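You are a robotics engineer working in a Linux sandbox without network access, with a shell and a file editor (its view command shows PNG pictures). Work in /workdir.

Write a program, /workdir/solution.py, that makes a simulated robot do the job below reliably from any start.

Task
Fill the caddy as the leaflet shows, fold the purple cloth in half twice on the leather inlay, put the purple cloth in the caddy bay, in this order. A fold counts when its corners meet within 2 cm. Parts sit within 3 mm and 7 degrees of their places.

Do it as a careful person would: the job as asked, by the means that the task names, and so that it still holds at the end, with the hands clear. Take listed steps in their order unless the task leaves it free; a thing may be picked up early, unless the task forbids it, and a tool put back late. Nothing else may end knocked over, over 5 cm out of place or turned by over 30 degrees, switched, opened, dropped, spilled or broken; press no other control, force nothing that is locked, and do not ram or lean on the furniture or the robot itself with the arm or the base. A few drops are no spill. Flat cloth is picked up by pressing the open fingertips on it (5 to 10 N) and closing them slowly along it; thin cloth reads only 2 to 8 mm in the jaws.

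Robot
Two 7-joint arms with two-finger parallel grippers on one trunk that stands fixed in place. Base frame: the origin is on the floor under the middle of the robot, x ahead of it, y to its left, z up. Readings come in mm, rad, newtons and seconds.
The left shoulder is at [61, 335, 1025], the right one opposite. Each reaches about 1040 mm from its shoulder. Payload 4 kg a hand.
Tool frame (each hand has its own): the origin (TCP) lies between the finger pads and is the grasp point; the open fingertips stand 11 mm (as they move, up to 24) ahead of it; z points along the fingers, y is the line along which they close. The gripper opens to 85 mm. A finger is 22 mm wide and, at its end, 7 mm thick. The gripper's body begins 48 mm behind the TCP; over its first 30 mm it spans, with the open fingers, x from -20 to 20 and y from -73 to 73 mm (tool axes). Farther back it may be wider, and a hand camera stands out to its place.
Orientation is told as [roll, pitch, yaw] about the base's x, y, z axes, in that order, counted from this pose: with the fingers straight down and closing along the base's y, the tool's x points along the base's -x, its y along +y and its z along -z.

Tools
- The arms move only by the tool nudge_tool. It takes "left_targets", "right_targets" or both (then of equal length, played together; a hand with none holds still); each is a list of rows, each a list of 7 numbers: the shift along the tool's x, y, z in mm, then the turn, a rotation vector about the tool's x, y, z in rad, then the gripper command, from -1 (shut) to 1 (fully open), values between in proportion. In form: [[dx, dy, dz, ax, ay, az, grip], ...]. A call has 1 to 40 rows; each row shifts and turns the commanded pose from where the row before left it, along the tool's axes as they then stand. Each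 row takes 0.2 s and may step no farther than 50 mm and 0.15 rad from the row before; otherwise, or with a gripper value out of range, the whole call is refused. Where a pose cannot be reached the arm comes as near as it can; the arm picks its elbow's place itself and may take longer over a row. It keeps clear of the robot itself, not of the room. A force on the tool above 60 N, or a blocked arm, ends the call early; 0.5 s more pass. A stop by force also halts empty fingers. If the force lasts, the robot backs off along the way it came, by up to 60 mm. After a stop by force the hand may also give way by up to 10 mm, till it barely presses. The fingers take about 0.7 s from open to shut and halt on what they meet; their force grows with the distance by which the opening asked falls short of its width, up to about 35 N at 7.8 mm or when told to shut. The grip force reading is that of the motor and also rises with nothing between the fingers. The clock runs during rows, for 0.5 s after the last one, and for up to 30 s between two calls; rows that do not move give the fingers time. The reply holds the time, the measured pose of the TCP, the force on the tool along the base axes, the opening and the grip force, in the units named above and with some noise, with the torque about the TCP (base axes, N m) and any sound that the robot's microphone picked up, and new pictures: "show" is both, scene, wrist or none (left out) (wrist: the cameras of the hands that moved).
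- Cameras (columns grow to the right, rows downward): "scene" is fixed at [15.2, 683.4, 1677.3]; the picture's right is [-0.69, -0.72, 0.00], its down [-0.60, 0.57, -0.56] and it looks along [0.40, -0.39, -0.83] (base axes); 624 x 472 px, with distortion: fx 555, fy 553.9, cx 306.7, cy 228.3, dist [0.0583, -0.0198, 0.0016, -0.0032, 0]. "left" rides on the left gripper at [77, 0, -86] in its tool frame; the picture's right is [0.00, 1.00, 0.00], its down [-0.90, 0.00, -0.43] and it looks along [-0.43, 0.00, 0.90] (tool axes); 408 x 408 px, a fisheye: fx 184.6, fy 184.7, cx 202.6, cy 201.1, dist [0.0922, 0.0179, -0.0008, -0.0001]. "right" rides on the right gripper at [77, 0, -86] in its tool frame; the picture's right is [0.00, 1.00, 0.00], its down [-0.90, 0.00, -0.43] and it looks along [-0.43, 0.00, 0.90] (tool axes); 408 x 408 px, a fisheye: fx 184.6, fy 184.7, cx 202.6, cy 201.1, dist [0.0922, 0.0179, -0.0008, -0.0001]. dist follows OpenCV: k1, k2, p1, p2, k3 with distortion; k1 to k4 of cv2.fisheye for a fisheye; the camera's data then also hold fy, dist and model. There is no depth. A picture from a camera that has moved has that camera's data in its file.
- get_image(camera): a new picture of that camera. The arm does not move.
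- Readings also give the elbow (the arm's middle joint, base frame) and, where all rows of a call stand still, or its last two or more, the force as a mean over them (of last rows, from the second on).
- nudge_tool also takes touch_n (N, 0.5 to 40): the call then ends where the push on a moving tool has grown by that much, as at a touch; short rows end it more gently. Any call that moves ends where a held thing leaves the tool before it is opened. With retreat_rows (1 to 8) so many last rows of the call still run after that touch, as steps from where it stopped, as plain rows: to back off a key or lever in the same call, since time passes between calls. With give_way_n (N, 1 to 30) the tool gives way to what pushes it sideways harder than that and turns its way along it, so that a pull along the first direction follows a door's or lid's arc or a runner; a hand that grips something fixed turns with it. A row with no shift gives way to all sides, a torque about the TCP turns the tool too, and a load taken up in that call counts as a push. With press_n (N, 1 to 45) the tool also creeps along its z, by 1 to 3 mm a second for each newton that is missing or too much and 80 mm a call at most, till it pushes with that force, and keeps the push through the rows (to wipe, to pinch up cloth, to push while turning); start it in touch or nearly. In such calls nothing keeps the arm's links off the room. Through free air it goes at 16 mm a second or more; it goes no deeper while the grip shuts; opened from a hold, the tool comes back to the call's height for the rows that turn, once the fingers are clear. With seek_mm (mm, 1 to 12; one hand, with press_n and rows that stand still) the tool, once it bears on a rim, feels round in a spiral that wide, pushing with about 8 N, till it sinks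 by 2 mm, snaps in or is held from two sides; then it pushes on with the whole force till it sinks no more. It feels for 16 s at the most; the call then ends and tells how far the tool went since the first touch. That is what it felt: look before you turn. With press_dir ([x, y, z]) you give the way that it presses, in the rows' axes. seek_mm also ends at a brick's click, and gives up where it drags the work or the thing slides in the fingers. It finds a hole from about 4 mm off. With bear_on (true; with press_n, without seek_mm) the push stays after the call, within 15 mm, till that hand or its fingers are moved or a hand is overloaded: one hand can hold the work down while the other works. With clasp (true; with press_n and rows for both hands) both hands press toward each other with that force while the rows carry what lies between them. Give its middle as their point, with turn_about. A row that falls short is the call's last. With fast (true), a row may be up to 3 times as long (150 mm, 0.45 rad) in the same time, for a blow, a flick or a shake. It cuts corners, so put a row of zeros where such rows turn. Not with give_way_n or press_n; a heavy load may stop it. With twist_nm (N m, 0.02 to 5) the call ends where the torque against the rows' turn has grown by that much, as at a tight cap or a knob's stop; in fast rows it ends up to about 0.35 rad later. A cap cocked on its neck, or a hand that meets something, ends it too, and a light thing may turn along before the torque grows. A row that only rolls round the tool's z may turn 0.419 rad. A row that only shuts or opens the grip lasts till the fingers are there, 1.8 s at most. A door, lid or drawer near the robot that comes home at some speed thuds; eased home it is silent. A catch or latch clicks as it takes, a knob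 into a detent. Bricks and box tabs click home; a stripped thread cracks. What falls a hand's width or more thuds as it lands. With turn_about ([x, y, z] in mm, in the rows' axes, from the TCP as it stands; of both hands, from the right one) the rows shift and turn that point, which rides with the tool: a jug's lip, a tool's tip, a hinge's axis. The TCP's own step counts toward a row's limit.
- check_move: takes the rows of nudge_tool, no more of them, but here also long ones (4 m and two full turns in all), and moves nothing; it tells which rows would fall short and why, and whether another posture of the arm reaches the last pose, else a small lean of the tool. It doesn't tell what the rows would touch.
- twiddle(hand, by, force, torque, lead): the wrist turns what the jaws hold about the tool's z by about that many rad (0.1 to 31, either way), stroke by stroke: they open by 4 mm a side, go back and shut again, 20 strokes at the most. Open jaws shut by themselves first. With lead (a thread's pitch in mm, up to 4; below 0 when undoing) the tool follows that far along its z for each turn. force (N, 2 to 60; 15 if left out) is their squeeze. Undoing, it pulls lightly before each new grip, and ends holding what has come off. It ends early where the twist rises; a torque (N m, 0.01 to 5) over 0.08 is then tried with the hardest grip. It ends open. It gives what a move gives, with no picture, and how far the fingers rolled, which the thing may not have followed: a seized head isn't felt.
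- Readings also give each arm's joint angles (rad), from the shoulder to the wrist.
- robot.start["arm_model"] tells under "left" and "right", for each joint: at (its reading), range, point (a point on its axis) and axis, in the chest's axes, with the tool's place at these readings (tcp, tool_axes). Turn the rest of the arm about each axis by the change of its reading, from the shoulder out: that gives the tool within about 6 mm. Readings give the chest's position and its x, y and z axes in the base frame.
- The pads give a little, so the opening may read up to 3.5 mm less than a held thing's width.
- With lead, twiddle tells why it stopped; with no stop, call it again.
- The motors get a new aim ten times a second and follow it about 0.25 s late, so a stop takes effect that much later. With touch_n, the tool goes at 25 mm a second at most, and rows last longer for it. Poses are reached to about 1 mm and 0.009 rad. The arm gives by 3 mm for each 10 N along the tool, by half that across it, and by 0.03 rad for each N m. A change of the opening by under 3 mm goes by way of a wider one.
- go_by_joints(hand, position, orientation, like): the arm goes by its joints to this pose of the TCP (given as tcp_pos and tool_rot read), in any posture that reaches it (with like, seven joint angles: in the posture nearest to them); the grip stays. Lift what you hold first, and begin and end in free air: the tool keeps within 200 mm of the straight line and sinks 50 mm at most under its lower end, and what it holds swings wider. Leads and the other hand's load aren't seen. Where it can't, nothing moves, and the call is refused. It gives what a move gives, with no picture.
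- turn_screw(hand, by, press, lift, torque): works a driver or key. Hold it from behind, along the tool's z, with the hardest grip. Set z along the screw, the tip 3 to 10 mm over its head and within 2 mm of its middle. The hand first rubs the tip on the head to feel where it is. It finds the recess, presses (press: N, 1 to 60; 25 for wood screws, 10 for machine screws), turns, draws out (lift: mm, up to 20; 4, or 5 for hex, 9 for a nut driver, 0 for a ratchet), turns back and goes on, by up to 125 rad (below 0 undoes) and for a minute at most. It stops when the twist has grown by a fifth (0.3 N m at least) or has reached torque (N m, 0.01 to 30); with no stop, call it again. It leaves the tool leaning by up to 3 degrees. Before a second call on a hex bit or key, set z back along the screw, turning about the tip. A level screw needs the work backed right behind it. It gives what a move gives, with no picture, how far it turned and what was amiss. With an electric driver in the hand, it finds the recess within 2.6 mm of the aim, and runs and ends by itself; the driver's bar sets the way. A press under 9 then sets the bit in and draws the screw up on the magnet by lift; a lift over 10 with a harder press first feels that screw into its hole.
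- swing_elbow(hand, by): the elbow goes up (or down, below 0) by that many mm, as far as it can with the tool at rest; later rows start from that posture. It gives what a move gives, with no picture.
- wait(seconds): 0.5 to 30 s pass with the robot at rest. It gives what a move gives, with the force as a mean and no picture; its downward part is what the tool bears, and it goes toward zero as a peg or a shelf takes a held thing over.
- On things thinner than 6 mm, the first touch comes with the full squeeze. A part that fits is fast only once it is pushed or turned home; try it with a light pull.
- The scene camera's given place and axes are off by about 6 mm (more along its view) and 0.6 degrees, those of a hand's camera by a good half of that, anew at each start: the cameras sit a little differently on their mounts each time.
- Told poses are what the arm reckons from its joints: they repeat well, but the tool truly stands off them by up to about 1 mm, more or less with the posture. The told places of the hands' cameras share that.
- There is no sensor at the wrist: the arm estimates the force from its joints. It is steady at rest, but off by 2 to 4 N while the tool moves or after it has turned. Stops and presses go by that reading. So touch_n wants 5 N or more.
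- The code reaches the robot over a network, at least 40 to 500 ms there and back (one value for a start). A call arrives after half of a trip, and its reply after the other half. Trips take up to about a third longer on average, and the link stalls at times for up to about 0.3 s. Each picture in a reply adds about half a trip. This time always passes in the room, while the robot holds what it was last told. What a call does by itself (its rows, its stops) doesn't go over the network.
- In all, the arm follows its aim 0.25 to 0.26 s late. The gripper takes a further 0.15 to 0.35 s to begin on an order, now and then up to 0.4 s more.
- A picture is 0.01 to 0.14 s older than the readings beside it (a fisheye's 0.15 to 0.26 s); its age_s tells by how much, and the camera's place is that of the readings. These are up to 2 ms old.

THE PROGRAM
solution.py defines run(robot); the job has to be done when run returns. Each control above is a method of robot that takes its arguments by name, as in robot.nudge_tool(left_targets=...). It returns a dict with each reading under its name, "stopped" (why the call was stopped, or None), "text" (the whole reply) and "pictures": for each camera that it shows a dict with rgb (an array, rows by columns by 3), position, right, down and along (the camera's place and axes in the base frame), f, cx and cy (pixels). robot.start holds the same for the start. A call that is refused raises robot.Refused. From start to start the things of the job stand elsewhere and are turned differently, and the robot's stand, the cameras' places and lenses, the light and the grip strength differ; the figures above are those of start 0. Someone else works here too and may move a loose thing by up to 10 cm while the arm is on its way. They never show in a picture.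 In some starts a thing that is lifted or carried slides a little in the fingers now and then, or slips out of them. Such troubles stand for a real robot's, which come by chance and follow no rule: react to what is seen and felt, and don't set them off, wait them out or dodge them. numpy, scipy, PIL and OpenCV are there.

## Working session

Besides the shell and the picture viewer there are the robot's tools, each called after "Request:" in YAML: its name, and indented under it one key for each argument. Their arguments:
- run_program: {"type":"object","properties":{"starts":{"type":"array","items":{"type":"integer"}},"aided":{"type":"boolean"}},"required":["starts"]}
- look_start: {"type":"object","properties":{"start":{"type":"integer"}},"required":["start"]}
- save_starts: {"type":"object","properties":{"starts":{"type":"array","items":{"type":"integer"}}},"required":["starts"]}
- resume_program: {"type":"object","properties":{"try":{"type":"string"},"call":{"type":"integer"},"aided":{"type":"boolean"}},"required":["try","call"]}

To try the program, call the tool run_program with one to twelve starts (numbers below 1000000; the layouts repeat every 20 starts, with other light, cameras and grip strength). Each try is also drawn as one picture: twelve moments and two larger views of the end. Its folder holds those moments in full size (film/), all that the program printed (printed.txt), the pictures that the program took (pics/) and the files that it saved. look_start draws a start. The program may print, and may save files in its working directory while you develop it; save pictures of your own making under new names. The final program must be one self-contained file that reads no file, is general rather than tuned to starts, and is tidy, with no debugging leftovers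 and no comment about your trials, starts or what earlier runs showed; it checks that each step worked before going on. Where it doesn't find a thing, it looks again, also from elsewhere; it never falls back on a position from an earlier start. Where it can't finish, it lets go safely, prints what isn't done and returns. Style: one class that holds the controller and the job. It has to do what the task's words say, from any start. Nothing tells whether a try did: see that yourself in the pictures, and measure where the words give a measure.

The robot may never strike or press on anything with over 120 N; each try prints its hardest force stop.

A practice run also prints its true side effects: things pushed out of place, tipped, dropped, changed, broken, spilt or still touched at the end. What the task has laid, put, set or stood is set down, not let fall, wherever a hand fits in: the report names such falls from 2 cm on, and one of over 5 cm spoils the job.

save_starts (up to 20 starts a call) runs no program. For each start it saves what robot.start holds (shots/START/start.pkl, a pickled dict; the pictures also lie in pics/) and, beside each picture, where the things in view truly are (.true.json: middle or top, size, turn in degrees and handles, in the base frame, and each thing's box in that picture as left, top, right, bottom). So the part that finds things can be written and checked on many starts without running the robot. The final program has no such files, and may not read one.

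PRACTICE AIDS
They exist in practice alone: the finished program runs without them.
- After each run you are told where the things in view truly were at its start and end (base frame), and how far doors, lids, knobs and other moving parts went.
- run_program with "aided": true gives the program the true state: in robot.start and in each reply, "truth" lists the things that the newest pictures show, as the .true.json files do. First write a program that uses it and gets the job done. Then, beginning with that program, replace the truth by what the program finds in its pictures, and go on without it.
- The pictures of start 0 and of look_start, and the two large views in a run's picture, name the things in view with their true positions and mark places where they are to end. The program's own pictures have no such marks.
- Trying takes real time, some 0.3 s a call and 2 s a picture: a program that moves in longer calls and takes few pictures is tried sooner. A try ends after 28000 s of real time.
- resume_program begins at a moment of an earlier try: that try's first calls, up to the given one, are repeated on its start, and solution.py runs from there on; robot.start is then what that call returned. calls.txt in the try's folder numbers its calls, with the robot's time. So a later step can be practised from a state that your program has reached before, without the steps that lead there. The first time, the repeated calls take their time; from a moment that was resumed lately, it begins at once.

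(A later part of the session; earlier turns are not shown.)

```bash
cd /workdir; cut -c1-200 runs/031_start133/notes.txt | head -12; tail -3 runs/031_start133/calls.txt | cut -c1-200; for s in 134 135 136 137 138; do echo "== $s"; grep -v "^      in True\|^  File\|^    [a-z~^]\|^    *~" runs/031_start$s/notes.txt | cut -c1-150 | awk '!/^scan/ || n++<2' | uniq -f4 | head -16; done
```

```text
   find_holes 15 [567.5 419.4 767.5  -0.1]
survey 15 [570. 127. 740.   0.] [808. 154. 740.  14.] [565.1 420.1 767.5   0. ] [-4.   0.7  8.7 -2.9 -1.8  0.1 -0.7]
scan 27 dus 1.48 e0 swa 0.88 e0 rin 0.80 e0 sil 0.68 e1 pol 0.64 e1 rou 0.63 e1 wax 0.48 e0
silver 39 t79 score 0.58 9.3 err [ -0.1   0.9 -91.4] pose [-66.4  30. ] hold [30.  -0.6 48.9] w 47.9 q [-1.1  0.9  0.9  0.2]
   STOP 40 87.9 nudge_tool stopped in row 26 (left hand): the arm was blocked (upper arm on something outside); the commanded pose is now the measured one [632.8, 523.5, 885.9]
   TROUBLE in insert 40 the left hand did not get there: stopped in row 26 (left hand): the arm was blocked (upper arm on something outside); the commanded pose is now the measured one
   STOP 41 89.0 nudge_tool stopped in row 3 (left hand): the arm was blocked (upper arm on something outside); the commanded pose is now the measured one [632.9, 523.6, 885.4]
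   TROUBLE in set_down 41 the left hand did not get there: stopped in row 3 (left hand): the arm was blocked (upper arm on something outside); the commanded pose is now the measured one
Traceback (most recent call last):
  File "solution.py", line 892, in fill_caddy
    self.stow(self.waiting[0])
    ~~~~~~~~~^^^^^^^^^^^^^^^^^
39 79.0 s nudge_tool
40 87.9 s nudge_tool
41 89.0 s nudge_tool
== 134
   joints right 3 [-1.124, 0.188, -0.668, 1.665, 0.035, 1.176, 0.463]
   joints left 5 [-0.602, 0.059, -0.634, 1.78, 0.049, 1.143, -0.049]
   find_holes 17 [516.8 526.5 767.5   0.2]
survey 17 [522. 229. 740.   0.] [781. 340. 740.  12.] [514.6 520.4 767.5   0.1] [-1.2  5.4  1.3 -4.1  2.2  1.5 -0.4]
scan 29 rou 0.85 e1 swa 0.84 e0 wax 0.61 e1 pol 0.52 e0 dus 0.52 e1 rin 0.50 e1 sil 0.29 e0
silver 39 t108 score 0.48 8.8 err [  0.1   0.7 -92.6] pose [-18.3  -0.1] hold [ 0.  -0.1 46. ] w 47.2 q [-0.9  0.7  1.4 -0.6]
rinse  58 t150 score 0.42 7.5 err [  0.3  -0.2 -97. ] pose [-26.4   0.1] hold [ 0.  -0.3 53.1] w 31.6 q [-0.8  0.7  1.3 -0.9]
polish 77 t192 score 0.51 8.4 err [ -0.5   0.5 -96.5] pose [-31.7   0.1] hold [ 0.  -0.2 58.5] w 37.9 q [-1.   0.6  1.  -0.6]
   TROUBLE in grasp 92 the rouge stick has moved
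scan 108 swa 0.87 e0 rou 0.87 e1 wax 0.64 e1 dus 0.49 e1
   TROUBLE in grasp 114 the rouge stick has moved
   joints left 175 [-0.663, 0.061, -0.689, 1.782, 0.044, 1.141, -0.04]
   TROUBLE in grasp 205 the rouge stick has moved
rouge  278 t635 score 0.52 7.9 err [ -0.5  -0.4 -93.3] pose [-48.5   0. ] hold [ 0.   0.2 49.3] w 26.7 q [-0.9  0.7  1.1 -0.6]
wax st 299 t680 score 0.50 8.2 err [  1.3  -0.2 -96.4] pose [-25.4  -0.1] hold [ 0.   0.6 50.6] w 18.8 q [-0.9  0.6  1.  -0.8]
swab t 316 t716 score 0.62 7.4 err [ -0.5   0.7 -94.5] pose [-1.4 -0.1] hold [ 0.  -0.  52.5] w 22.8 q [-0.7  0.6  1.4 -0.5]
== 135
   joints right 3 [-1.129, 0.185, -0.688, 1.67, 0.049, 1.168, 0.445]
   joints left 5 [-0.613, 0.054, -0.635, 1.787, 0.038, 1.134, -0.033]
   find_holes 17 [565.7 572.8 767.5   0. ]
survey 17 [570. 277. 740.   0.] [811. 226. 740.  -2.] [564.9 570.1 767.5   0.2] [-0.1  3.8 -0.9 -1.9 -3.  -1.6 -0.7]
scan 41 pol 0.86 e0 rou 0.69 e1 wax 0.65 e1 sil 0.58 e0 rin 0.58 e0 swa 0.46 e1 dus 0.17L e590
silver 53 t149 score 0.54 9.9 err [  0.8   0.  -92.5] pose [-22.   -0.1] hold [ 0.   0.3 45.5] w 47.6 q [-0.9  0.7  1.2 -0.8]
rinse  72 t188 score 0.48 7.5 err [  0.6   0.1 -97. ] pose [-20.7  -0.2] hold [ 0.   0.3 52.6] w 32.0 q [-0.9  0.7  1.3 -0.4]
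polish 91 t223 score 0.60 8.8 err [  0.    0.4 -91.3] pose [-12.7  10. ] hold [10.  -0.5 58.7] w 38.0 q [-0.8  0.8  1.2 -0.7]
rouge  109 t260 score 0.41 6.8 err [  0.5  -0.8 -92.6] pose [-17.1  -0.1] hold [ 0.   0.  50.9] w 26.9 q [-0.8  0.7  1.4 -0.9]
wax st 125 t296 score 0.63 9.1 err [ -0.6   0.3 -96.4] pose [-24.4   0. ] hold [ 0.  -0.2 50.6] w 18.9 q [-0.8  0.7  1.2 -1. ]
swab t 145 t335 score 0.59 7.6 err [  0.5  -0.2 -96.4] pose [-14.6   9.9] hold [10.   0.2 53. ] w 22.8 q [-0.8  0.7  1.3 -0.3]
   TROUBLE in grasp 158 the dusting brush is not where it was
scan 174 dus 0.25 e1
   TROUBLE in grasp 182 the dusting brush is not where it was
Traceback (most recent call last):
<run_path>.Trouble: not all parts went in
== 136
   joints right 3 [-1.126, 0.194, -0.688, 1.66, 0.054, 1.182, 0.442]
   joints left 5 [-0.576, 0.061, -0.609, 1.782, 0.047, 1.14, -0.045]
   find_holes 17 [415.4 470.6 767.5  -0.1]
survey 17 [420. 178. 740.   0.] [661. 244. 740.   4.] [414.9 470.3 767.5   0.1] [ 0.4 -1.5  0.9 -4.1  4.1 -0.7 -0.8]
scan 29 wax 1.09 e0 dus 0.99 e1 rou 0.90 e0 sil 0.80 e1 pol 0.68 e1 swa 0.43 e1 rin 0.43 e0
silver 39 t97 score 0.33 7.4 err [  0.1  -0.2 -95.5] pose [-11.8  -0.1] hold [ 0.   0.4 45.4] w 47.2 q [-0.9  0.6  1.1 -0.8]
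rinse  60 t139 score 0.34 7.4 err [ -0.5  -0.5 -94.8] pose [-35.5  -0.1] hold [ 0.  -0.2 52.5] w 32.0 q [-0.9  0.5  0.9 -1. ]
polish 78 t177 score 0.66 8.5 err [ -1.1  -0.  -97.4] pose [-40.5   0.1] hold [ 0.   0.3 58.4] w 37.2 q [-0.8  0.6  1.2 -0.9]
rouge  99 t223 score 0.11 7.4 err [  0.5   0.6 -96. ] pose [9.4 0.1] hold [ 0.  -0.5 47.7] w 26.8 q [-0.6  0.4  1.2 -1.3]
wax st 120 t267 score 0.84 8.9 err [  0.7  -0.3 -98. ] pose [-33.3   0.1] hold [ 0.  -0.2 50.8] w 18.8 q [-0.7  0.5  1.3 -0.8]
swab t 147 t322 score 0.29 6.4 err [ -0.2   0.2 -93.9] pose [-26.7  -0.1] hold [ 0.   0.1 50.1] w 22.8 q [-0.6  0.5  1.1 -0.8]
dustin 167 t364 score 0.78 9.0 err [ -0.5  -0.6 -95.6] pose [-24.1  10. ] hold [10.  -0.2 61.6] w 18.4 q [-0.5  0.5  1.2 -0.5]
end 178 388.1
== 137
   joints right 3 [-1.124, 0.19, -0.677, 1.667, 0.044, 1.173, 0.456]
   find_holes 16 [566.9 420.7 767.5   0.1]
survey 16 [570. 130. 740.   0.] [823. 232. 740.  10.] [565.  420.7 767.5   0. ] [-3.7 -0.9  4.3  1.8  3.6  1.1 -0.3]
scan 28 wax 1.29 e1 sil 0.93 e1 rou 0.70 e1 pol 0.64 e1 dus 0.64 e2 swa 0.62 e1 rin 0.57 e1
silver 39 t84 score 0.58 9.2 err [  0.5  -0.2 -95.5] pose [-38.6  29.9] hold [30.   0.2 49. ] w 48.1 q [-0.8  1.1  1.  -0.8]
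rinse  60 t126 score 0.61 9.1 err [  0.3   0.6 -93.1] pose [-16.1  19.9] hold [20.  -0.1 53.9] w 31.9 q [-0.8  1.   1.1 -1.1]
polish 77 t160 score 0.62 8.3 err [  0.9   0.8 -96.5] pose [-15.9   0. ] hold [ 0.   0.7 58.9] w 37.6 q [-0.9  0.6  1.1 -1. ]
rouge  94 t195 score 0.26 6.8 err [  1.1   0.1 -95.4] pose [-28.2   0.1] hold [ 0.  -0.2 50.7] w 26.8 q [-0.8  0.7  1.6 -0.7]
wax st 112 t233 score 1.15 10.3 err [  0.3   0.6 -93.4] pose [-17.4   0.1] hold [ 0.  -0.1 49.7] w 18.8 q [-0.8  0.7  1.4 -0.9]
swab t 133 t270 score 0.67 7.7 err [  0.5   0.3 -96. ] pose [-12.5  -0.1] hold [ 0.   0.4 52.2] w 22.8 q [-0.8  0.7  1.4 -0.6]
dustin 151 t305 score 0.39 8.5 err [ -0.3   0.8 -96.2] pose [-30.1  -0.1] hold [ 0.  -0.3 60.4] w 18.1 q [-0.8  0.7  1.4 -0.9]
end 164 330.1
== 138
   find_holes 15 [519.3 468.2 767.5  -0.2]
survey 15 [519. 178. 740.   0.] [766. 166. 740.   8.] [514.8 470.  767.5   0. ] [-5.2 -1.3  7.8 -4.3 -0.1 -2.3 -0.5]
scan 27 wax 1.25 e0 dus 1.14 e1 swa 1.04 e1 rin 0.98 e0 pol 0.80 e0 sil 0.69 e0 rou 0.37 e0
silver 39 t89 score 0.68 10.6 err [ -0.5   0.  -92.9] pose [-23.9  10. ] hold [10.  -0.3 46.3] w 47.6 q [-0.5  0.5  1.1 -0.6]
rinse  57 t126 score 0.65 8.8 err [ -0.4  -0.2 -98.3] pose [-29.7  10. ] hold [10.   0.3 53.1] w 31.8 q [-0.5  0.5  1.2 -0.8]
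polish 78 t165 score 0.60 8.5 err [  0.2   0.5 -96.9] pose [-23.6  -0.1] hold [ 0.   0.3 58.8] w 37.4 q [-0.6  0.3  0.9 -0.6]
   TROUBLE in grasp 93 the rouge stick has moved
scan 109 wax 1.27 e0 dus 1.15 e1 swa 1.08 e1 rou 0.24 e0
   TROUBLE in grasp 115 the rouge stick has moved
Traceback (most recent call last):
<run_path>.Trouble: not all parts went in
```

View /workdir/runs/031_start133/film.png

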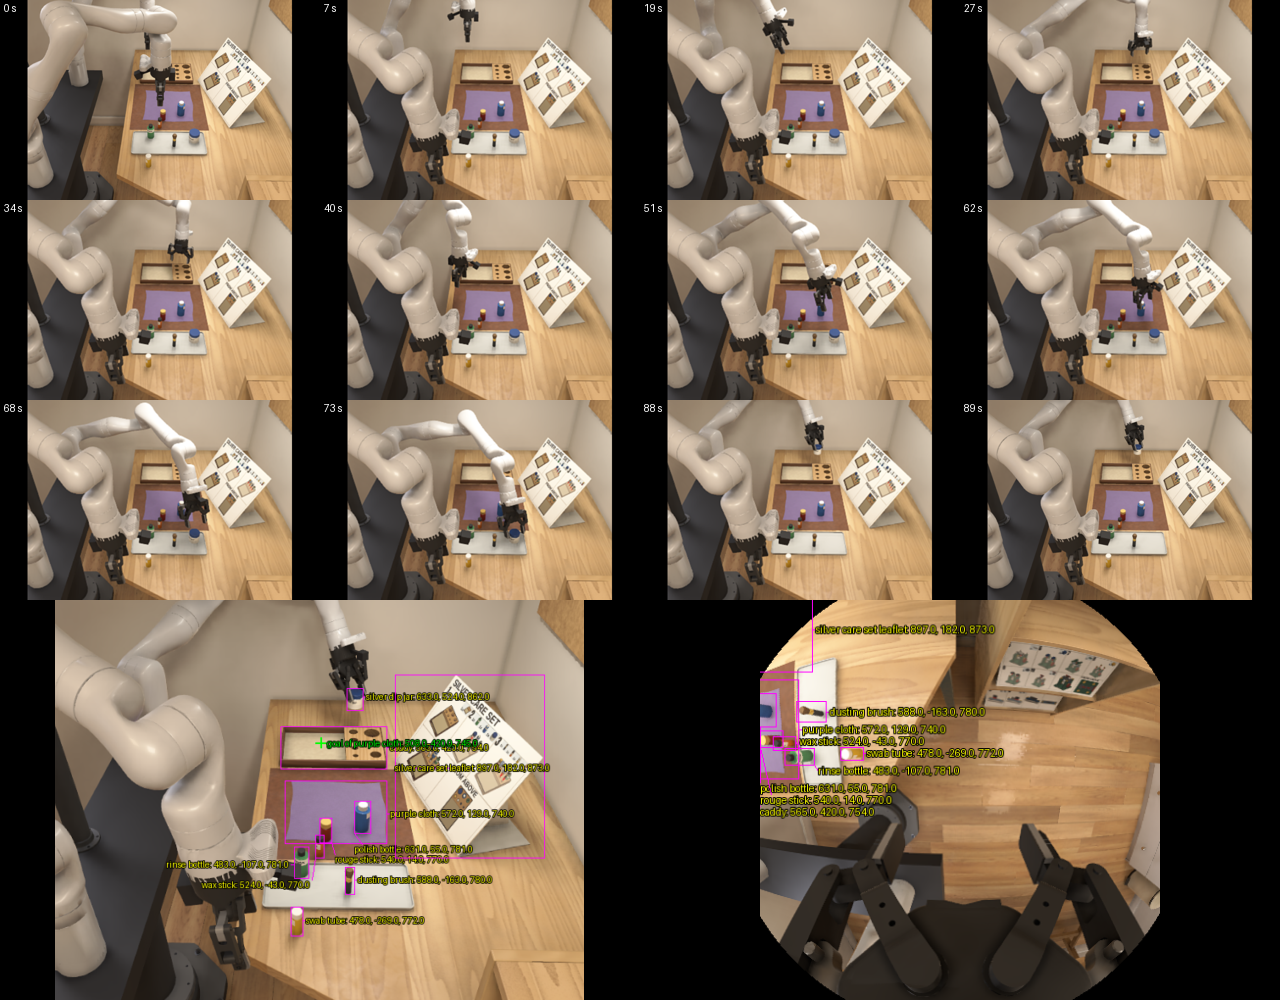

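```bash
cd /workdir; ls; ls src dev runs | head -150; cat mk.sh; wc -l src/*
```

```text
dev
mk.sh
pics
runs
shots
solution.py
src
start0
v
dev:
base.py
base2.py
cam.py
cl.py
e1.py
e10.py
e11.py
e12.py
e13.py
e14.py
e15.py
e16.py
e17.py
e18.py
e19.py
e2.py
e20.py
e21.py
e22.py
e23.py
e3.py
e4.py
e5.py
e6.py
e7.py
e8.py
e9.py
h1.py
lib.py
m1.py
shape.py
sheet.py
show.py
slides.py
t1.py
t10.py
t11.py
t12.py
t13.py
t14.py
t2.py
t3.py
t4.py
t5.py
t6.py
t7.py
t8.py
t9.py
wrap.py

runs:
002_start0
003_start0
003_start12
003_start7
004_start0
005_start0
006_start0
007_start0
008_start0
009_start0
010_start0
011_start0
012_start0
013_start0
014_start0
015_start0
016_start0
017_start0
018_start0
019_start0
020_start0
021_start0
022_start0
023_start0
024_start0
025_start0
026_start1
026_start2
027_start10
027_start2
027_start3
027_start4
027_start5
027_start6
027_start8
027_start9
028_start31
029_start31
030_start31
031_start133
031_start134
031_start135
031_start136
031_start137
031_start138

src:
a_head.py
b_geom.py
c_view.py
c_wparts.py
d_ctl.py
e_parts.py
#!/bin/bash
cd /workdir; if [ -n "$1" ]; then cat src/[a-z]_*.py dev/wrap.py dev/$1.py > solution.py; else cat src/[a-z]_*.py > solution.py; fi
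python -c "import ast;ast.parse(open('solution.py').read())"; python -m pyflakes solution.py 2>/dev/null | head
   66 src/a_head.py
  104 src/b_geom.py
  222 src/c_view.py
  108 src/c_wparts.py
  130 src/d_ctl.py
  272 src/e_parts.py
  902 total
```

```bash
cd /workdir; cat src/a_head.py src/b_geom.py
```

```text
"""Fills the silver care caddy, folds the cloth twice and puts it in the caddy's bay.

Lengths are in mm and angles in degrees. A pose is [x, y, z, heading, tilt, roll]: the TCP, the way
that the hand camera stands out, how far the camera is raised, and the roll about the heading.
"""
from collections import namedtuple
from functools import cached_property
from itertools import product
from types import SimpleNamespace

import cv2
import numpy as np
from scipy.optimize import least_squares, minimize
from scipy.spatial.transform import Rotation

HANDS = ('left', 'right')
UP = np.array([0.0, 0.0, 1.0])
CORNERS = np.array([(-1.0, -1, 0), (1, -1, 0), (1, 1, 0), (-1, 1, 0)])

# Robot
UPPER_ARM, FOREARM, HAND_LENGTH, FULL_OPENING = 421.0, 314.0, 309.5, 85.0
EASY_JOINTS = [-0.3, 0.5, -0.6, 1.6, 0.3, 1.15, -0.5]
HOME = {'left': np.array([430.0, 330, 1060, 0, 10, 0]), 'right': np.array([420.0, -520, 1060, 0, 10, 0])}
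FINGERS_DOWN = np.diag([1.0, -1.0, -1.0])
CAMERA_PLACE = np.array([77.0, 0.0, -87.0])
CAMERA_TURN = Rotation.from_euler('xyz', [-25.47, 0, 90], degrees=True).as_matrix()

# Things of the job
TABLE_Z, CLEAR_Z = 740.0, 870.0  # with its TCP at CLEAR_Z a hand passes over every part
WORK_MIDDLE, WORK_HALF = np.array([520.0, 150.0, TABLE_Z]), np.array([340.0, 560.0])
INLAY_SIDE, CLOTH_SIDE = 370.0, 250.0
LEAFLET_WIDTH, LEAFLET_HEIGHT, LEAFLET_LEAN = 420.0, 265.0, 135.0
CADDY_SIZE, CADDY_HEIGHT, HOLE_DEPTH = np.array([312.0, 194.0]), 27.5, 23.0
BAY_MIDDLE, BAY_SIZE = np.array([-56.5, 0.0]), np.array([182.0, 187.0])

# Each colour ranges from a pale tone to a deep one: redness, blueness and lightness, as in View.tone_of.
COLOURS = {
    'white': ((0.0, 0.0, 0.5), (0.1, -0.12, -0.3)), 'black': ((0.05, -0.08, -0.7), (0.1, -0.16, -1.7)),
    'green': ((-0.17, -0.32, -0.4), (-0.45, -0.58, -1.3)), 'blue': ((-0.12, 0.24, -0.4), (-0.3, 0.48, -1.2)),
    'ochre': ((0.22, -0.55, -0.35), (0.27, -1.15, -1.0)), 'yellow': ((0.1, -0.44, 0.25), (0.24, -0.68, -0.55)),
    'brown': ((0.24, -0.3, -0.45), (0.3, -0.48, -1.3)), 'orange': ((0.45, -0.38, -0.4), (0.68, -0.95, -1.0)),
    'red': ((0.56, -0.14, -0.7), (1.05, -0.45, -1.35))}
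TONE_SPREAD = np.array([0.08, 0.1, 0.25], np.float32)

# A part is a stack of cylinders (from, to, radius, colour); its hole is (x, y, radius) on the caddy.
# The parts are listed as the leaflet has them: first the three large ones, then the four small ones.
Part = namedtuple('Part', 'name width height grip_at hole bands')
PARTS = (
    Part('silver dip jar', 48, 50, 46, (123.8, 59.5, 24.2), ((0, 37, 23.7, 'white'), (37, 48.5, 23.7, 'blue'))),
    Part('rinse bottle', 32, 74, 52, (125.8, -61.5, 16.3),
         ((0, 58, 15.7, 'green'), (58, 60, 13.7, 'green'), (60, 74, 8.75, 'black'))),
    Part('polish bottle', 38, 80, 58, (125.8, -3.0, 19.3),
         ((0, 64, 18.5, 'blue'), (64, 66.5, 14.8, 'blue'), (66.5, 79, 11.75, 'white'))),
    Part('rouge stick', 27, 58, 50, (66.1, 65.4, 13.85), ((0, 41, 13, 'red'), (41, 57, 13.1, 'yellow'))),
    Part('wax stick', 19, 60, 50, (66.1, -26.8, 9.9), ((0, 46, 9.2, 'orange'), (46, 59, 9.1, 'black'))),
    Part('swab tube', 23, 64, 52, (66.1, 17.8, 11.85), ((0, 51, 11.1, 'ochre'), (51, 63, 11.1, 'white'))),
    Part('dusting brush', 19, 72, 60, (66.1, -68.5, 7.8),
         ((0, 38, 6.75, 'black'), (38, 51, 7.6, 'ochre'), (51, 58, 7.6, 'brown'), (58, 69.5, 8.6, 'brown'))),
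)
Sighting = namedtuple('Sighting', 'foot axis score contrast')
# How the left hand holds a part when that is upright: its tilt, and its TCP from the part's foot.
Hold = namedtuple('Hold', 'part tilt ahead up')


class Trouble(Exception):
    """A step did not work out."""


# ---------------------------------------------------------------- geometry

def norm(v):
    return np.linalg.norm(v, axis=-1)


def unit(v):
    return v / (norm(v)[..., None] + 1e-12)


def wrap(angle, period=360):
    return (angle + period / 2) % period - period / 2


def toward(angle):
    """The level unit vector with this azimuth."""
    a = np.radians(angle)
    return np.stack([np.cos(a), np.sin(a), 0 * a], -1)


def azimuth(v):
    return np.degrees(np.arctan2(v[..., 1], v[..., 0]))


def yawed(angle):
    return Rotation.from_euler('z', angle, degrees=True).as_matrix()


def placed(spot, points):
    """Points given on a thing, in the base frame; spot is the thing's [x, y, z, yaw]."""
    return spot[:3] + np.asarray(points, float) @ yawed(spot[3]).T


def raised(pose, by):
    return pose + np.array([0, 0, by, 0, 0, 0])


def tool_axes(pose):
    angles = np.asarray(pose, float)[..., [3, 5, 4]] * [1, 1, -1]
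    return Rotation.from_euler('ZXY', angles, degrees=True).as_matrix() @ FINGERS_DOWN


def poses_at(point, headings, tilts):
    return np.array([[*point, heading, tilt, 0] for heading in headings for tilt in tilts], float)


def camera_over(point, z, angles):
    """The pose with its TCP at the height z and its camera straight above the point."""
    return np.r_[(point - tool_axes([0, 0, 0, *angles]) @ CAMERA_PLACE)[:2], z, angles]


def tip_length(opening):
    """How far the fingertips stand ahead of the TCP."""
    return max(11.0, np.sqrt(57.15 ** 2 - (opening / 2 - 5) ** 2) - 32.8)


def tips_at(point, angles, opening=0.0):
    """The pose with the middle of the fingertips over the point and their lowest edge level with it."""
    axes = tool_axes([0, 0, 0, *angles])
    lift = 10 * abs(axes[2, 0]) + (opening / 2 + 6) * abs(axes[2, 1])
    return np.r_[point - axes[:, 2] * tip_length(opening) + lift * UP, angles]


def arm_strain(shoulder, poses):
    """For each pose, 0 where the arm stands easily, rising to 1 near a joint's end or a straight wrist."""
    poses = np.atleast_2d(poses)
    axes = tool_axes(poses)
    fingers, camera = axes[:, :, 2], axes[:, :, 0]
    reach = poses[:, :3] - HAND_LENGTH * fingers - shoulder
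    span, out = norm(reach), unit(reach)
    sideways = unit(np.cross(UP, out))
    bend = np.clip((FOREARM ** 2 + span ** 2 - UPPER_ARM ** 2) / (2 * FOREARM * span), -1, 1)[:, None]
    forearm = out * bend - np.cross(out, sideways) * np.sqrt(1 - bend ** 2)
    pitch = np.degrees(np.arccos(np.clip((forearm * fingers).sum(1), -1, 1)))
    hinge = unit(np.cross(forearm, fingers) + 0.3 * sideways)
    twist = np.degrees(np.arctan2((camera * hinge).sum(1), (camera * np.cross(fingers, hinge)).sum(1)))
    return np.max([0 * span, (span - 650) / 60, (350 - span) / 70, (abs(twist) - 100) / 38,
                   (pitch - 92) / 18, (35 - pitch) / 25], 0)


def hand_clearance(poses, opening, points):
    """For each pose, the least distance between the hand with its camera and the points."""
    poses = np.atleast_2d(poses)
    tip, half = tip_length(opening), opening / 2
    boxes = np.array([  # from and to along the tool's x, half the size along its y, from and to along its z
        (-11, 11, half + 7.5, tip - 18, tip), (-14, 14, half + 14, tip - 38, tip - 18),
        (-20, 20, half + 31, tip - 60, tip - 38), (-38, 38, 73, -140, tip - 60),
        (0, 100, 45, -140, -70), (-65, 65, 65, -330, -110)])
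    local = np.einsum('npi,nij->npj', points - poses[:, None, :3], tool_axes(poses))
    x, y, z = (local[..., i, None] for i in range(3))
    gaps = (np.maximum(boxes[:, 0] - x, x - boxes[:, 1]), abs(y) - boxes[:, 2],
            np.maximum(boxes[:, 3] - z, z - boxes[:, 4]))
    return np.sqrt(sum(np.maximum(gap, 0) ** 2 for gap in gaps).min(axis=(1, 2)))


def hull_points(part, foot, axis=UP):
    """Points spread over the surface of a part."""
    first = unit(np.cross(axis, [0.6, 0.8, 0.01]))
    ring = toward(np.arange(0, 360, 30.0))[:, :2] @ np.array([first, np.cross(axis, first)])
    heights = np.linspace(0, part.height, 7)
    radii = [max(r for low, high, r, _ in part.bands if low - 6 <= h <= high + 6) for h in heights]
    return np.vstack([foot + h * axis + r * ring for h, r in zip(heights, radii)])
```

```bash
cd /workdir; cat src/c_view.py src/c_wparts.py
```

```text
# ---------------------------------------------------------------- pictures

class View:
    """A picture of a hand camera. The mount corrects the camera's data: a shift, a turn and a zoom."""

    def __init__(self, reply, hand, mount):
        picture = reply['pictures'][hand]
        self.rgb = cv2.GaussianBlur(np.asarray(picture['rgb'], np.float32), (0, 0), 0.6)
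        self.told_focal = np.array([picture['f'], picture['fy']])
        self.centre = np.array([picture['cx'], picture['cy']])
        self.lens = np.r_[picture['dist'][3::-1], 1.0]
        self.told = np.array([picture['right'], picture['down'], picture['along']]).T
        self.tcp, self.tool = np.array(reply[hand + '_tcp_pos']), self.told @ CAMERA_TURN.T
        self.remount(mount)
        self.clear = self.clear_part(reply[hand + '_grip_width'])
        self.level = np.percentile(self.rgb[self.clear > 0].mean(-1), 70)
        self.tone = self.tone_of(self.rgb)

    def remount(self, mount):
        self.place = self.tcp + self.tool @ (CAMERA_PLACE + mount[:3])
        self.axes = self.told @ Rotation.from_rotvec(mount[3:6], degrees=True).as_matrix()
        self.focal = self.told_focal * (1 + mount[6])

    def project(self, points):
        q = (points - self.place) @ self.axes
        aside = norm(q[..., :2]) + 1e-9
        angle = np.arctan2(aside, q[..., 2])
        return q[..., :2] * (angle * np.polyval(self.lens, angle ** 2) / aside)[..., None] * self.focal + self.centre

    def on_level(self, pixels, z):
        """Where the pixels' rays meet the height z."""
        flat = (pixels - self.centre) / self.focal
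        angles = np.linspace(0, 1.6, 800)
        angle = np.interp(norm(flat), angles * np.polyval(self.lens, angles ** 2), angles)[..., None]
        rays = np.concatenate([unit(flat) * np.sin(angle), np.cos(angle)], -1) @ self.axes.T
        return self.place + rays * ((z - self.place[2]) / np.minimum(rays[..., 2:], -1e-3))

    def clear_part(self, opening):
        """1 where the picture shows the room, 0 on the hand and outside the lens."""
        mask = np.zeros(self.rgb.shape[:2], np.uint8)
        cv2.circle(mask, tuple(map(int, self.centre)), int(1.18 * self.focal[0]), 1, -1)
        tip, half = tip_length(opening), opening / 2
        cuts = [(12, half - 1, half + 9, tip + 1), (12, half - 1, half + 14, tip - 36),
                (20, 0.8 * half - 3, half + 24, tip - 48), (21, 12, 68, -70)]
        mask[int(self.centre[1] + 0.6 * self.focal[1]):] = 0
        for side, pair in product((-1, 1), zip(cuts, cuts[1:])):
            corners = np.array([(x, side * y, z) for wide, *ys, z in pair for x in (-wide, wide) for y in ys])
            pixels = self.project(self.tcp + corners @ self.tool.T)
            cv2.fillConvexPoly(mask, cv2.convexHull(pixels.astype(np.int32)), 0)
        return mask.astype(np.float32)

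    def tone_of(self, rgb):
        """Redness, blueness and lightness, as logarithms."""
        red, green, blue = np.moveaxis(np.log(rgb.astype(np.float32) + 8), -1, 0)
        return np.dstack([red - green, blue - green, (red + green + blue) / 3 - float(np.log(self.level + 8))])

    @cached_property
    def ground(self):
        """The tone that the picture would have without the small things in it."""
        scale = min(1.0, 21 * max(self.place[2] - TABLE_Z - 60, 80) / (95 * self.focal[0]))
        small = cv2.resize(np.dstack([self.rgb, self.clear]), None, fx=scale, fy=scale, interpolation=cv2.INTER_AREA)
        neutral = np.indices(small.shape[:2]).sum(0)[..., None] % 2 * 255
        median = cv2.medianBlur(np.where(small[..., 3:] > 0.5, small[..., :3], neutral).astype(np.uint8), 21)
        return self.tone_of(cv2.resize(median, self.clear.shape[::-1]))

    @cached_property
    def colours(self):
        """For each of COLOURS, how surely a pixel shows a small thing of that colour."""
        pale, deep = np.array(list(COLOURS.values()), np.float32).transpose(1, 0, 2)
        off, span = (self.tone[:, :, None] - pale) / TONE_SPREAD, (deep - pale) / TONE_SPREAD
        along = np.clip((off * span).sum(-1) / (span * span).sum(-1), 0, 1)
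        match = np.exp(-0.25 * ((off - along[..., None] * span) ** 2).sum(-1))
        return match * ramp(norm((self.tone - self.ground) / [0.1, 0.13, 0.3]), 0.5, 1.5)[..., None]

    @cached_property
    def dark(self):
        return ramp(self.ground[..., 2] - self.tone[..., 2], 0.1, 0.5)

    @cached_property
    def purple(self):
        return ramp(self.tone[..., 1], -0.05, 0.12) * ramp(self.tone[..., 0], -0.02, 0.05)

    @cached_property
    def white(self):
        return ramp(self.tone[..., 1], -0.25, -0.15) * ramp(self.tone[..., 2], -0.25, -0.05) * (1 - self.purple)

    @cached_property
    def leather(self):
        """High on the inlay and on the cloth, low on the wood of the table."""
        return np.maximum(self.purple, ramp(self.tone[..., 0] + self.tone[..., 1], -0.08, 0.04))


def ramp(value, low, high):
    return np.clip((value - low) / (high - low), 0, 1)


def sample(image, pixels):
    """The image's values at the pixels, 0 outside it."""
    flat = np.asarray(pixels, np.float32).reshape(-1, 2)
    padded = np.pad(flat, ((0, 512 - len(flat) % 512), (0, 0))).reshape(-1, 512, 2)
    values = cv2.remap(image, padded, None, cv2.INTER_LINEAR).reshape(-1, *image.shape[2:])
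    return values[:len(flat)].reshape(*pixels.shape[:-1], *image.shape[2:])


def level_grid(middle, half, step):
    xs, ys = (np.arange(-h, h + step / 2, step) for h in np.broadcast_to(half, 2))
    return middle + np.stack(np.meshgrid(xs, ys, [0.0], indexing='ij'), -1)[:, :, 0]


def seen_at(views, feature, points):
    """A feature of the pictures at the points, nearer cameras counting more; nan where none sees them."""
    total = weights = 0.0
    for view in views:
        pixels = view.project(points)
        weight = (sample(view.clear, pixels) > 0.99) / norm(points - view.place) ** 3
        total, weights = total + weight * sample(getattr(view, feature), pixels), weights + weight
    return total / np.where(weights > 0, weights, np.nan)


def frame_points(size, step=4.0):
    """Points along the sides of a rectangle."""
    corners = CORNERS * [*size, 0] / 2
    return np.vstack([np.linspace(a, b, int(norm(b - a) / step), endpoint=False)
                      for a, b in zip(corners, np.roll(corners, -1, 0))])


def best_placement(views, feature, marks, middle, half, yaws, step=3.0):
    """The spot where a flat thing's marks, as (points, weight), agree best with a feature, and that score."""
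    reach = int(max(norm(points).max() for points, _ in marks) / step) + 2
    grid = level_grid(middle, np.add(half, reach * step), step)
    image = np.nan_to_num(seen_at(views, feature, grid) - 0.5).astype(np.float32)
    best = None, -np.inf
    for yaw in yaws:
        kernel = np.zeros((2 * reach + 1,) * 2, np.float32)
        for points, weight in marks:
            cells = np.rint(points @ yawed(yaw).T / step).astype(int) + reach
            np.add.at(kernel, (cells[:, 0], cells[:, 1]), weight / len(points))
        scores = cv2.matchTemplate(image, kernel, cv2.TM_CCORR)
        i, j = np.unravel_index(scores.argmax(), scores.shape)
        if scores[i, j] > best[1]:
            best = np.r_[grid[i + reach, j + reach], yaw], scores[i, j]
    return best


# ---------------------------------------------------------------- the flat things

def find_inlay(views):
    marks = [(frame_points([INLAY_SIDE + 12 * side] * 2), -side) for side in (-1, 1)]
    return best_placement(views, 'leather', marks, WORK_MIDDLE, WORK_HALF, np.arange(-45, 45, 3.0))


def find_leaflet(views):
    """The middle of the leaflet's lower edge; its x points away from the robot."""
    def line(start, end):
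        return np.linspace((*start, 0), (*end, 0), 80)
    half = LEAFLET_WIDTH / 2
    marks = [(line((9, -half), (9, half)), 1), (line((-9, -half), (-9, half)), -0.6)]
    marks += [(line((5, side * (half + 15)), (15, side * (half + 40))), -0.2) for side in (-1, 1)]
    return best_placement(views, 'white', marks, WORK_MIDDLE + [250, 0, 0], WORK_HALF, np.arange(-40, 41, 2.0))


def leaflet_points(spot):
    return placed(spot, [(u * LEAFLET_LEAN, v * LEAFLET_WIDTH, u * LEAFLET_HEIGHT)
                         for u in np.linspace(0, 1, 12) for v in np.linspace(-0.5, 0.5, 17)])


def hole_rings(parts, offsets, count=36):
    """Points round the parts' holes, as [hole, way round, offset from the rim]."""
    holes = np.array([part.hole for part in parts])[:, None, None]
    return holes * [1, 1, 0] + toward(np.arange(count) * 360 / count)[:, None] * (holes[..., 2] + offsets)[..., None]


def find_caddy(views, free, middle, half, yaws):
    """The middle of the caddy's top, from its dark frame and the free holes; its x points to the holes."""
    marks = [(frame_points(CADDY_SIZE - 7), 0.5), (frame_points(CADDY_SIZE + 16), -0.25),
             (frame_points(BAY_SIZE - 50) + [*BAY_MIDDLE, 0], -0.25)]
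    if free:
        marks += [(hole_rings(free, np.array([gap])).reshape(-1, 3), weight * len(free) / len(PARTS))
                  for gap, weight in ((-4.5, 1), (4.5, -1))]
    spot, score = best_placement(views, 'dark', marks, np.r_[middle[:2], TABLE_Z + CADDY_HEIGHT], half, yaws)
    return spot, score / (0.5 + len(free) / len(PARTS))


def rim_pixels(view, caddy, free):
    """The pixels on the rims of the free holes, and the holes (x, y, radius) that they belong to."""
    grey = view.rgb[..., :2].mean(-1)
    shifts = level_grid(np.zeros(3), 6, 1.0).reshape(-1, 1, 1, 1, 3)
    sides = sample(grey, view.project(placed(caddy, hole_rings(free, np.array([-1.5, 1.5]), 18)) + shifts))
    shift = shifts[np.diff(np.log(sides + 8)).sum(axis=(1, 2, 3)).argmax()]
    pixels = view.project(placed(caddy, hole_rings(free, np.linspace(-4, 4, 41))) + shift).reshape(-1, 41, 2)
    profiles = sample(grey, pixels)
    slopes = np.gradient(cv2.GaussianBlur(profiles, (13, 1), 2.0), axis=1)
    peak = slopes.argmax(1)[:, None]
    inner, outer = (np.take_along_axis(profiles, np.clip(peak + d, 0, 40), 1)[:, 0] for d in (-10, 10))
    good = (abs(peak[:, 0] - 20) < 15) & (outer > 1.3 * inner + 5) & (sample(view.clear, pixels).min(1) > 0.99)
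    weights = np.maximum(slopes - 0.4 * slopes.max(1, keepdims=True), 1e-9) * (abs(np.arange(41) - peak) < 10)
    rims = np.einsum('nk,nkj->nj', weights / weights.sum(1, keepdims=True), pixels)
    return rims[good], np.repeat([part.hole for part in free], 36, axis=0)[good]


def fit_caddy(views, caddy, free, mount=None):
    """Fits the caddy, and with a mount also that, to the holes' rims. Tells the share of the rims that fit."""
    rims = [rim_pixels(view, caddy, free) for view in views]
    slack = np.array([30, 30, 2] if mount is None else [30, 30, 10, 4, 4, 6, 0.5, 0.5, 0.5, 0.008])

    def fitted(change):
        change = change * slack
        return caddy + np.insert(change[:3], 2, 0), None if mount is None else mount + change[3:]

    def misses(change):
        (spot, new_mount), errors = fitted(change), []
        for view, (pixels, holes) in zip(views, rims):
            if mount is not None:
                view.remount(new_mount)
            errors.append(norm(view.on_level(pixels, spot[2]) - placed(spot, holes * [1, 1, 0])) - holes[:, 2])
        return np.concatenate([*errors, 0.3 * change])

    rough = least_squares(misses, 0 * slack, loss='soft_l1', f_scale=0.5).x
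    change = least_squares(misses, rough, loss='cauchy', f_scale=0.4).x
    return *fitted(change), (abs(misses(change)[:-len(slack)]) < 0.8).sum() / (36 * len(free) * len(views))


# ---------------------------------------------------------------- the parts

def middle_of(part, sighting):
    return sighting.foot + sighting.axis * part.height / 2


def likeness(views, part, feet, axis):
    """How well the pictures show both the body's and the top's colour with the part at each of the feet."""
    tops = [band[1] for band in part.bands[:-1]]
    kinds = np.array([list(COLOURS).index(band[3]) for band in part.bands])
    heights = np.linspace(0, part.height - 8, 7)
    radii = np.array([band[2] for band in part.bands])[np.searchsorted(tops, heights)]
    points = feet[:, None] + heights[:, None] * axis
    total, weights = 0.15, 1.0
    for view in views:
        rise = unit(view.place - points) @ axis
        shown = kinds[np.searchsorted(tops, heights + radii * rise / np.sqrt(1.001 - rise ** 2))]
        column, row = np.moveaxis(np.clip(np.rint(view.project(points)), 0, len(view.clear) - 1).astype(int), -1, 0)
        weight = view.clear[row, column] * np.minimum(400 / norm(view.place - points), 1.5) ** 2
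        weight = np.array([weight * (shown == kinds[0]), weight * (shown != kinds[0])])
        total, weights = total + (weight * view.colours[row, column, shown]).sum(2), weights + weight.sum(2)
    return np.sqrt(np.prod(total / weights, axis=0))


def first_hit(bands, eye, rays):
    """For rays from the eye, in the part's frame: the band that each meets (-1 for none) and how far off."""
    low, high, radius = (np.array([band[i] for band in bands])[:, None] for i in range(3))
    flat, inward = (rays[:, :2] ** 2).sum(1) + 1e-12, -rays[:, :2] @ eye[:2]
    square = inward ** 2 - flat * (eye[:2] @ eye[:2] - radius ** 2)
    root, ends = np.sqrt(np.maximum(square, 0)), (np.array([low, high]) - eye[2]) / (rays[:, 2] + 1e-12)
    near, far = np.maximum((inward - root) / flat, ends.min(0)), np.minimum((inward + root) / flat, ends.max(0))
    near = np.where((square > 0) & (near < far), near, np.inf)
    return np.where(np.isfinite(near.min(0)), near.argmin(0), -1), near.min(0)


def outline(part, foot, axis, place):
    """The points where a camera at the place sees the part's colour change, and the way across each edge."""
    outward = unit(np.cross(axis, np.cross(place - foot, axis)))
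    frame = np.array([outward, np.cross(axis, outward), axis])
    eye, points, tangents = frame @ (place - foot), [], []
    for low, high, radius, _ in part.bands:
        ring = toward(np.arange(0, 360, 115 / radius))
        points += [radius * ring + low * UP, radius * ring + high * UP]
        tangents += [np.cross(UP, ring)] * 2
        if eye[0] > radius:
            heights = np.arange(low + 1, high, 2 * norm(eye) / eye[0])[:, None]
            for side in (-1, 1):
                points.append(radius * toward(side * np.degrees(np.arccos(radius / eye[0]))) + heights * UP)
                tangents.append(np.ones_like(heights) * UP)
    points = np.vstack(points)
    across = unit(np.cross(points - eye, np.vstack(tangents)))
    names = np.array([band[3] for band in part.bands] + ['none'])
    one, other = (names[first_hit(part.bands, eye, unit(points + d * across - eye))[0]] for d in (-0.4, 0.4))
    keep = (one != other) & (first_hit(part.bands, eye, unit(points - eye))[1] > norm(points - eye) - 1)
    return foot + points[keep] @ frame, across[keep] @ frame


def fit_part(views, part, foot, axis, span=6.0):
    """Moves a standing part (also up and down) or a lying one (also round) onto the edges in the pictures."""
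    lying, middle = axis[2] < 0.5, foot + axis * part.height / 2
    edges = []
    for view in views:
        points, across = outline(part, foot, axis, view.place)
        pixels = view.project(points)
        clear = sample(cv2.erode(view.clear, np.ones((7, 7))), pixels) > 0.99
        if clear.sum() > 12:
            edges.append((view, points[clear] - middle, unit(view.project(points + 0.1 * across) - pixels)[clear]))

    def contrast(shifts, turn=0.0):
        total = 0.0
        for view, points, across in edges:
            pixels = view.project(middle + shifts[..., None, :] + points @ yawed(turn).T)
            total += np.sqrt(norm(sample(view.rgb, pixels + across) - sample(view.rgb, pixels - across)) + 4).mean(-1)
        return total / len(edges)

    def moved(change):
        return (change * [1, 1, 0], change[2]) if lying else (change, 0.0)

    if not edges:
        return Sighting(foot, axis, 0.0, 0.0)
    shifts = level_grid(np.zeros(3), span, 1.5).reshape(-1, 3)
    first = shifts[((contrast(shifts) - 2) * np.sqrt(likeness(views, part, foot + shifts, axis))).argmax()]
    best = minimize(lambda change: (0.002 if lying else 0.015) * change[2] ** 2 - contrast(*moved(change)), first, method='Nelder-Mead',
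                    options=dict(initial_simplex=np.vstack([first, first + np.diag([0.8, 0.8, 2])]), xatol=0.05))
    shift, turn = moved(best.x)
    axis = yawed(turn) @ axis
    foot = middle + shift - axis * part.height / 2
    return Sighting(foot, axis, likeness(views, part, foot[None], axis)[0] * (-best.fun - 3) / 4, -best.fun)


def sightings(views, part, grid, allowed, lying=False, count=4):
    """The most likely places of a part on the allowed points of a grid, each fitted to the pictures."""
    axes = toward(np.arange(0, 360, 15.0)) if lying else [UP]
    feet = np.array([grid + lying * (UP * part.width / 2 - axis * part.height / 2) for axis in axes])
    radius = round((part.width / 2 + 16) / norm(grid[1, 0] - grid[0, 0]))
    ring = cv2.circle(np.zeros((2 * radius + 1,) * 2, np.uint8), (radius, radius), radius, 1)
    scores = np.zeros(feet.shape[:-1], np.float32)
    for score, starts, axis in zip(scores, feet, axes):
        score[allowed] = likeness(views, part, starts[allowed], axis)
        score -= 0.6 * cv2.dilate(score, ring)
    found = []
    for _ in range(count):
        best = np.unravel_index(scores.argmax(), scores.shape)
        found.append(fit_part(views, part, feet[best], axes[best[0]], 12.0))
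        scores[:, norm(grid - grid[best[1:]]) < 25] = -1
    return sorted(found, key=lambda sighting: -sighting.score)
```

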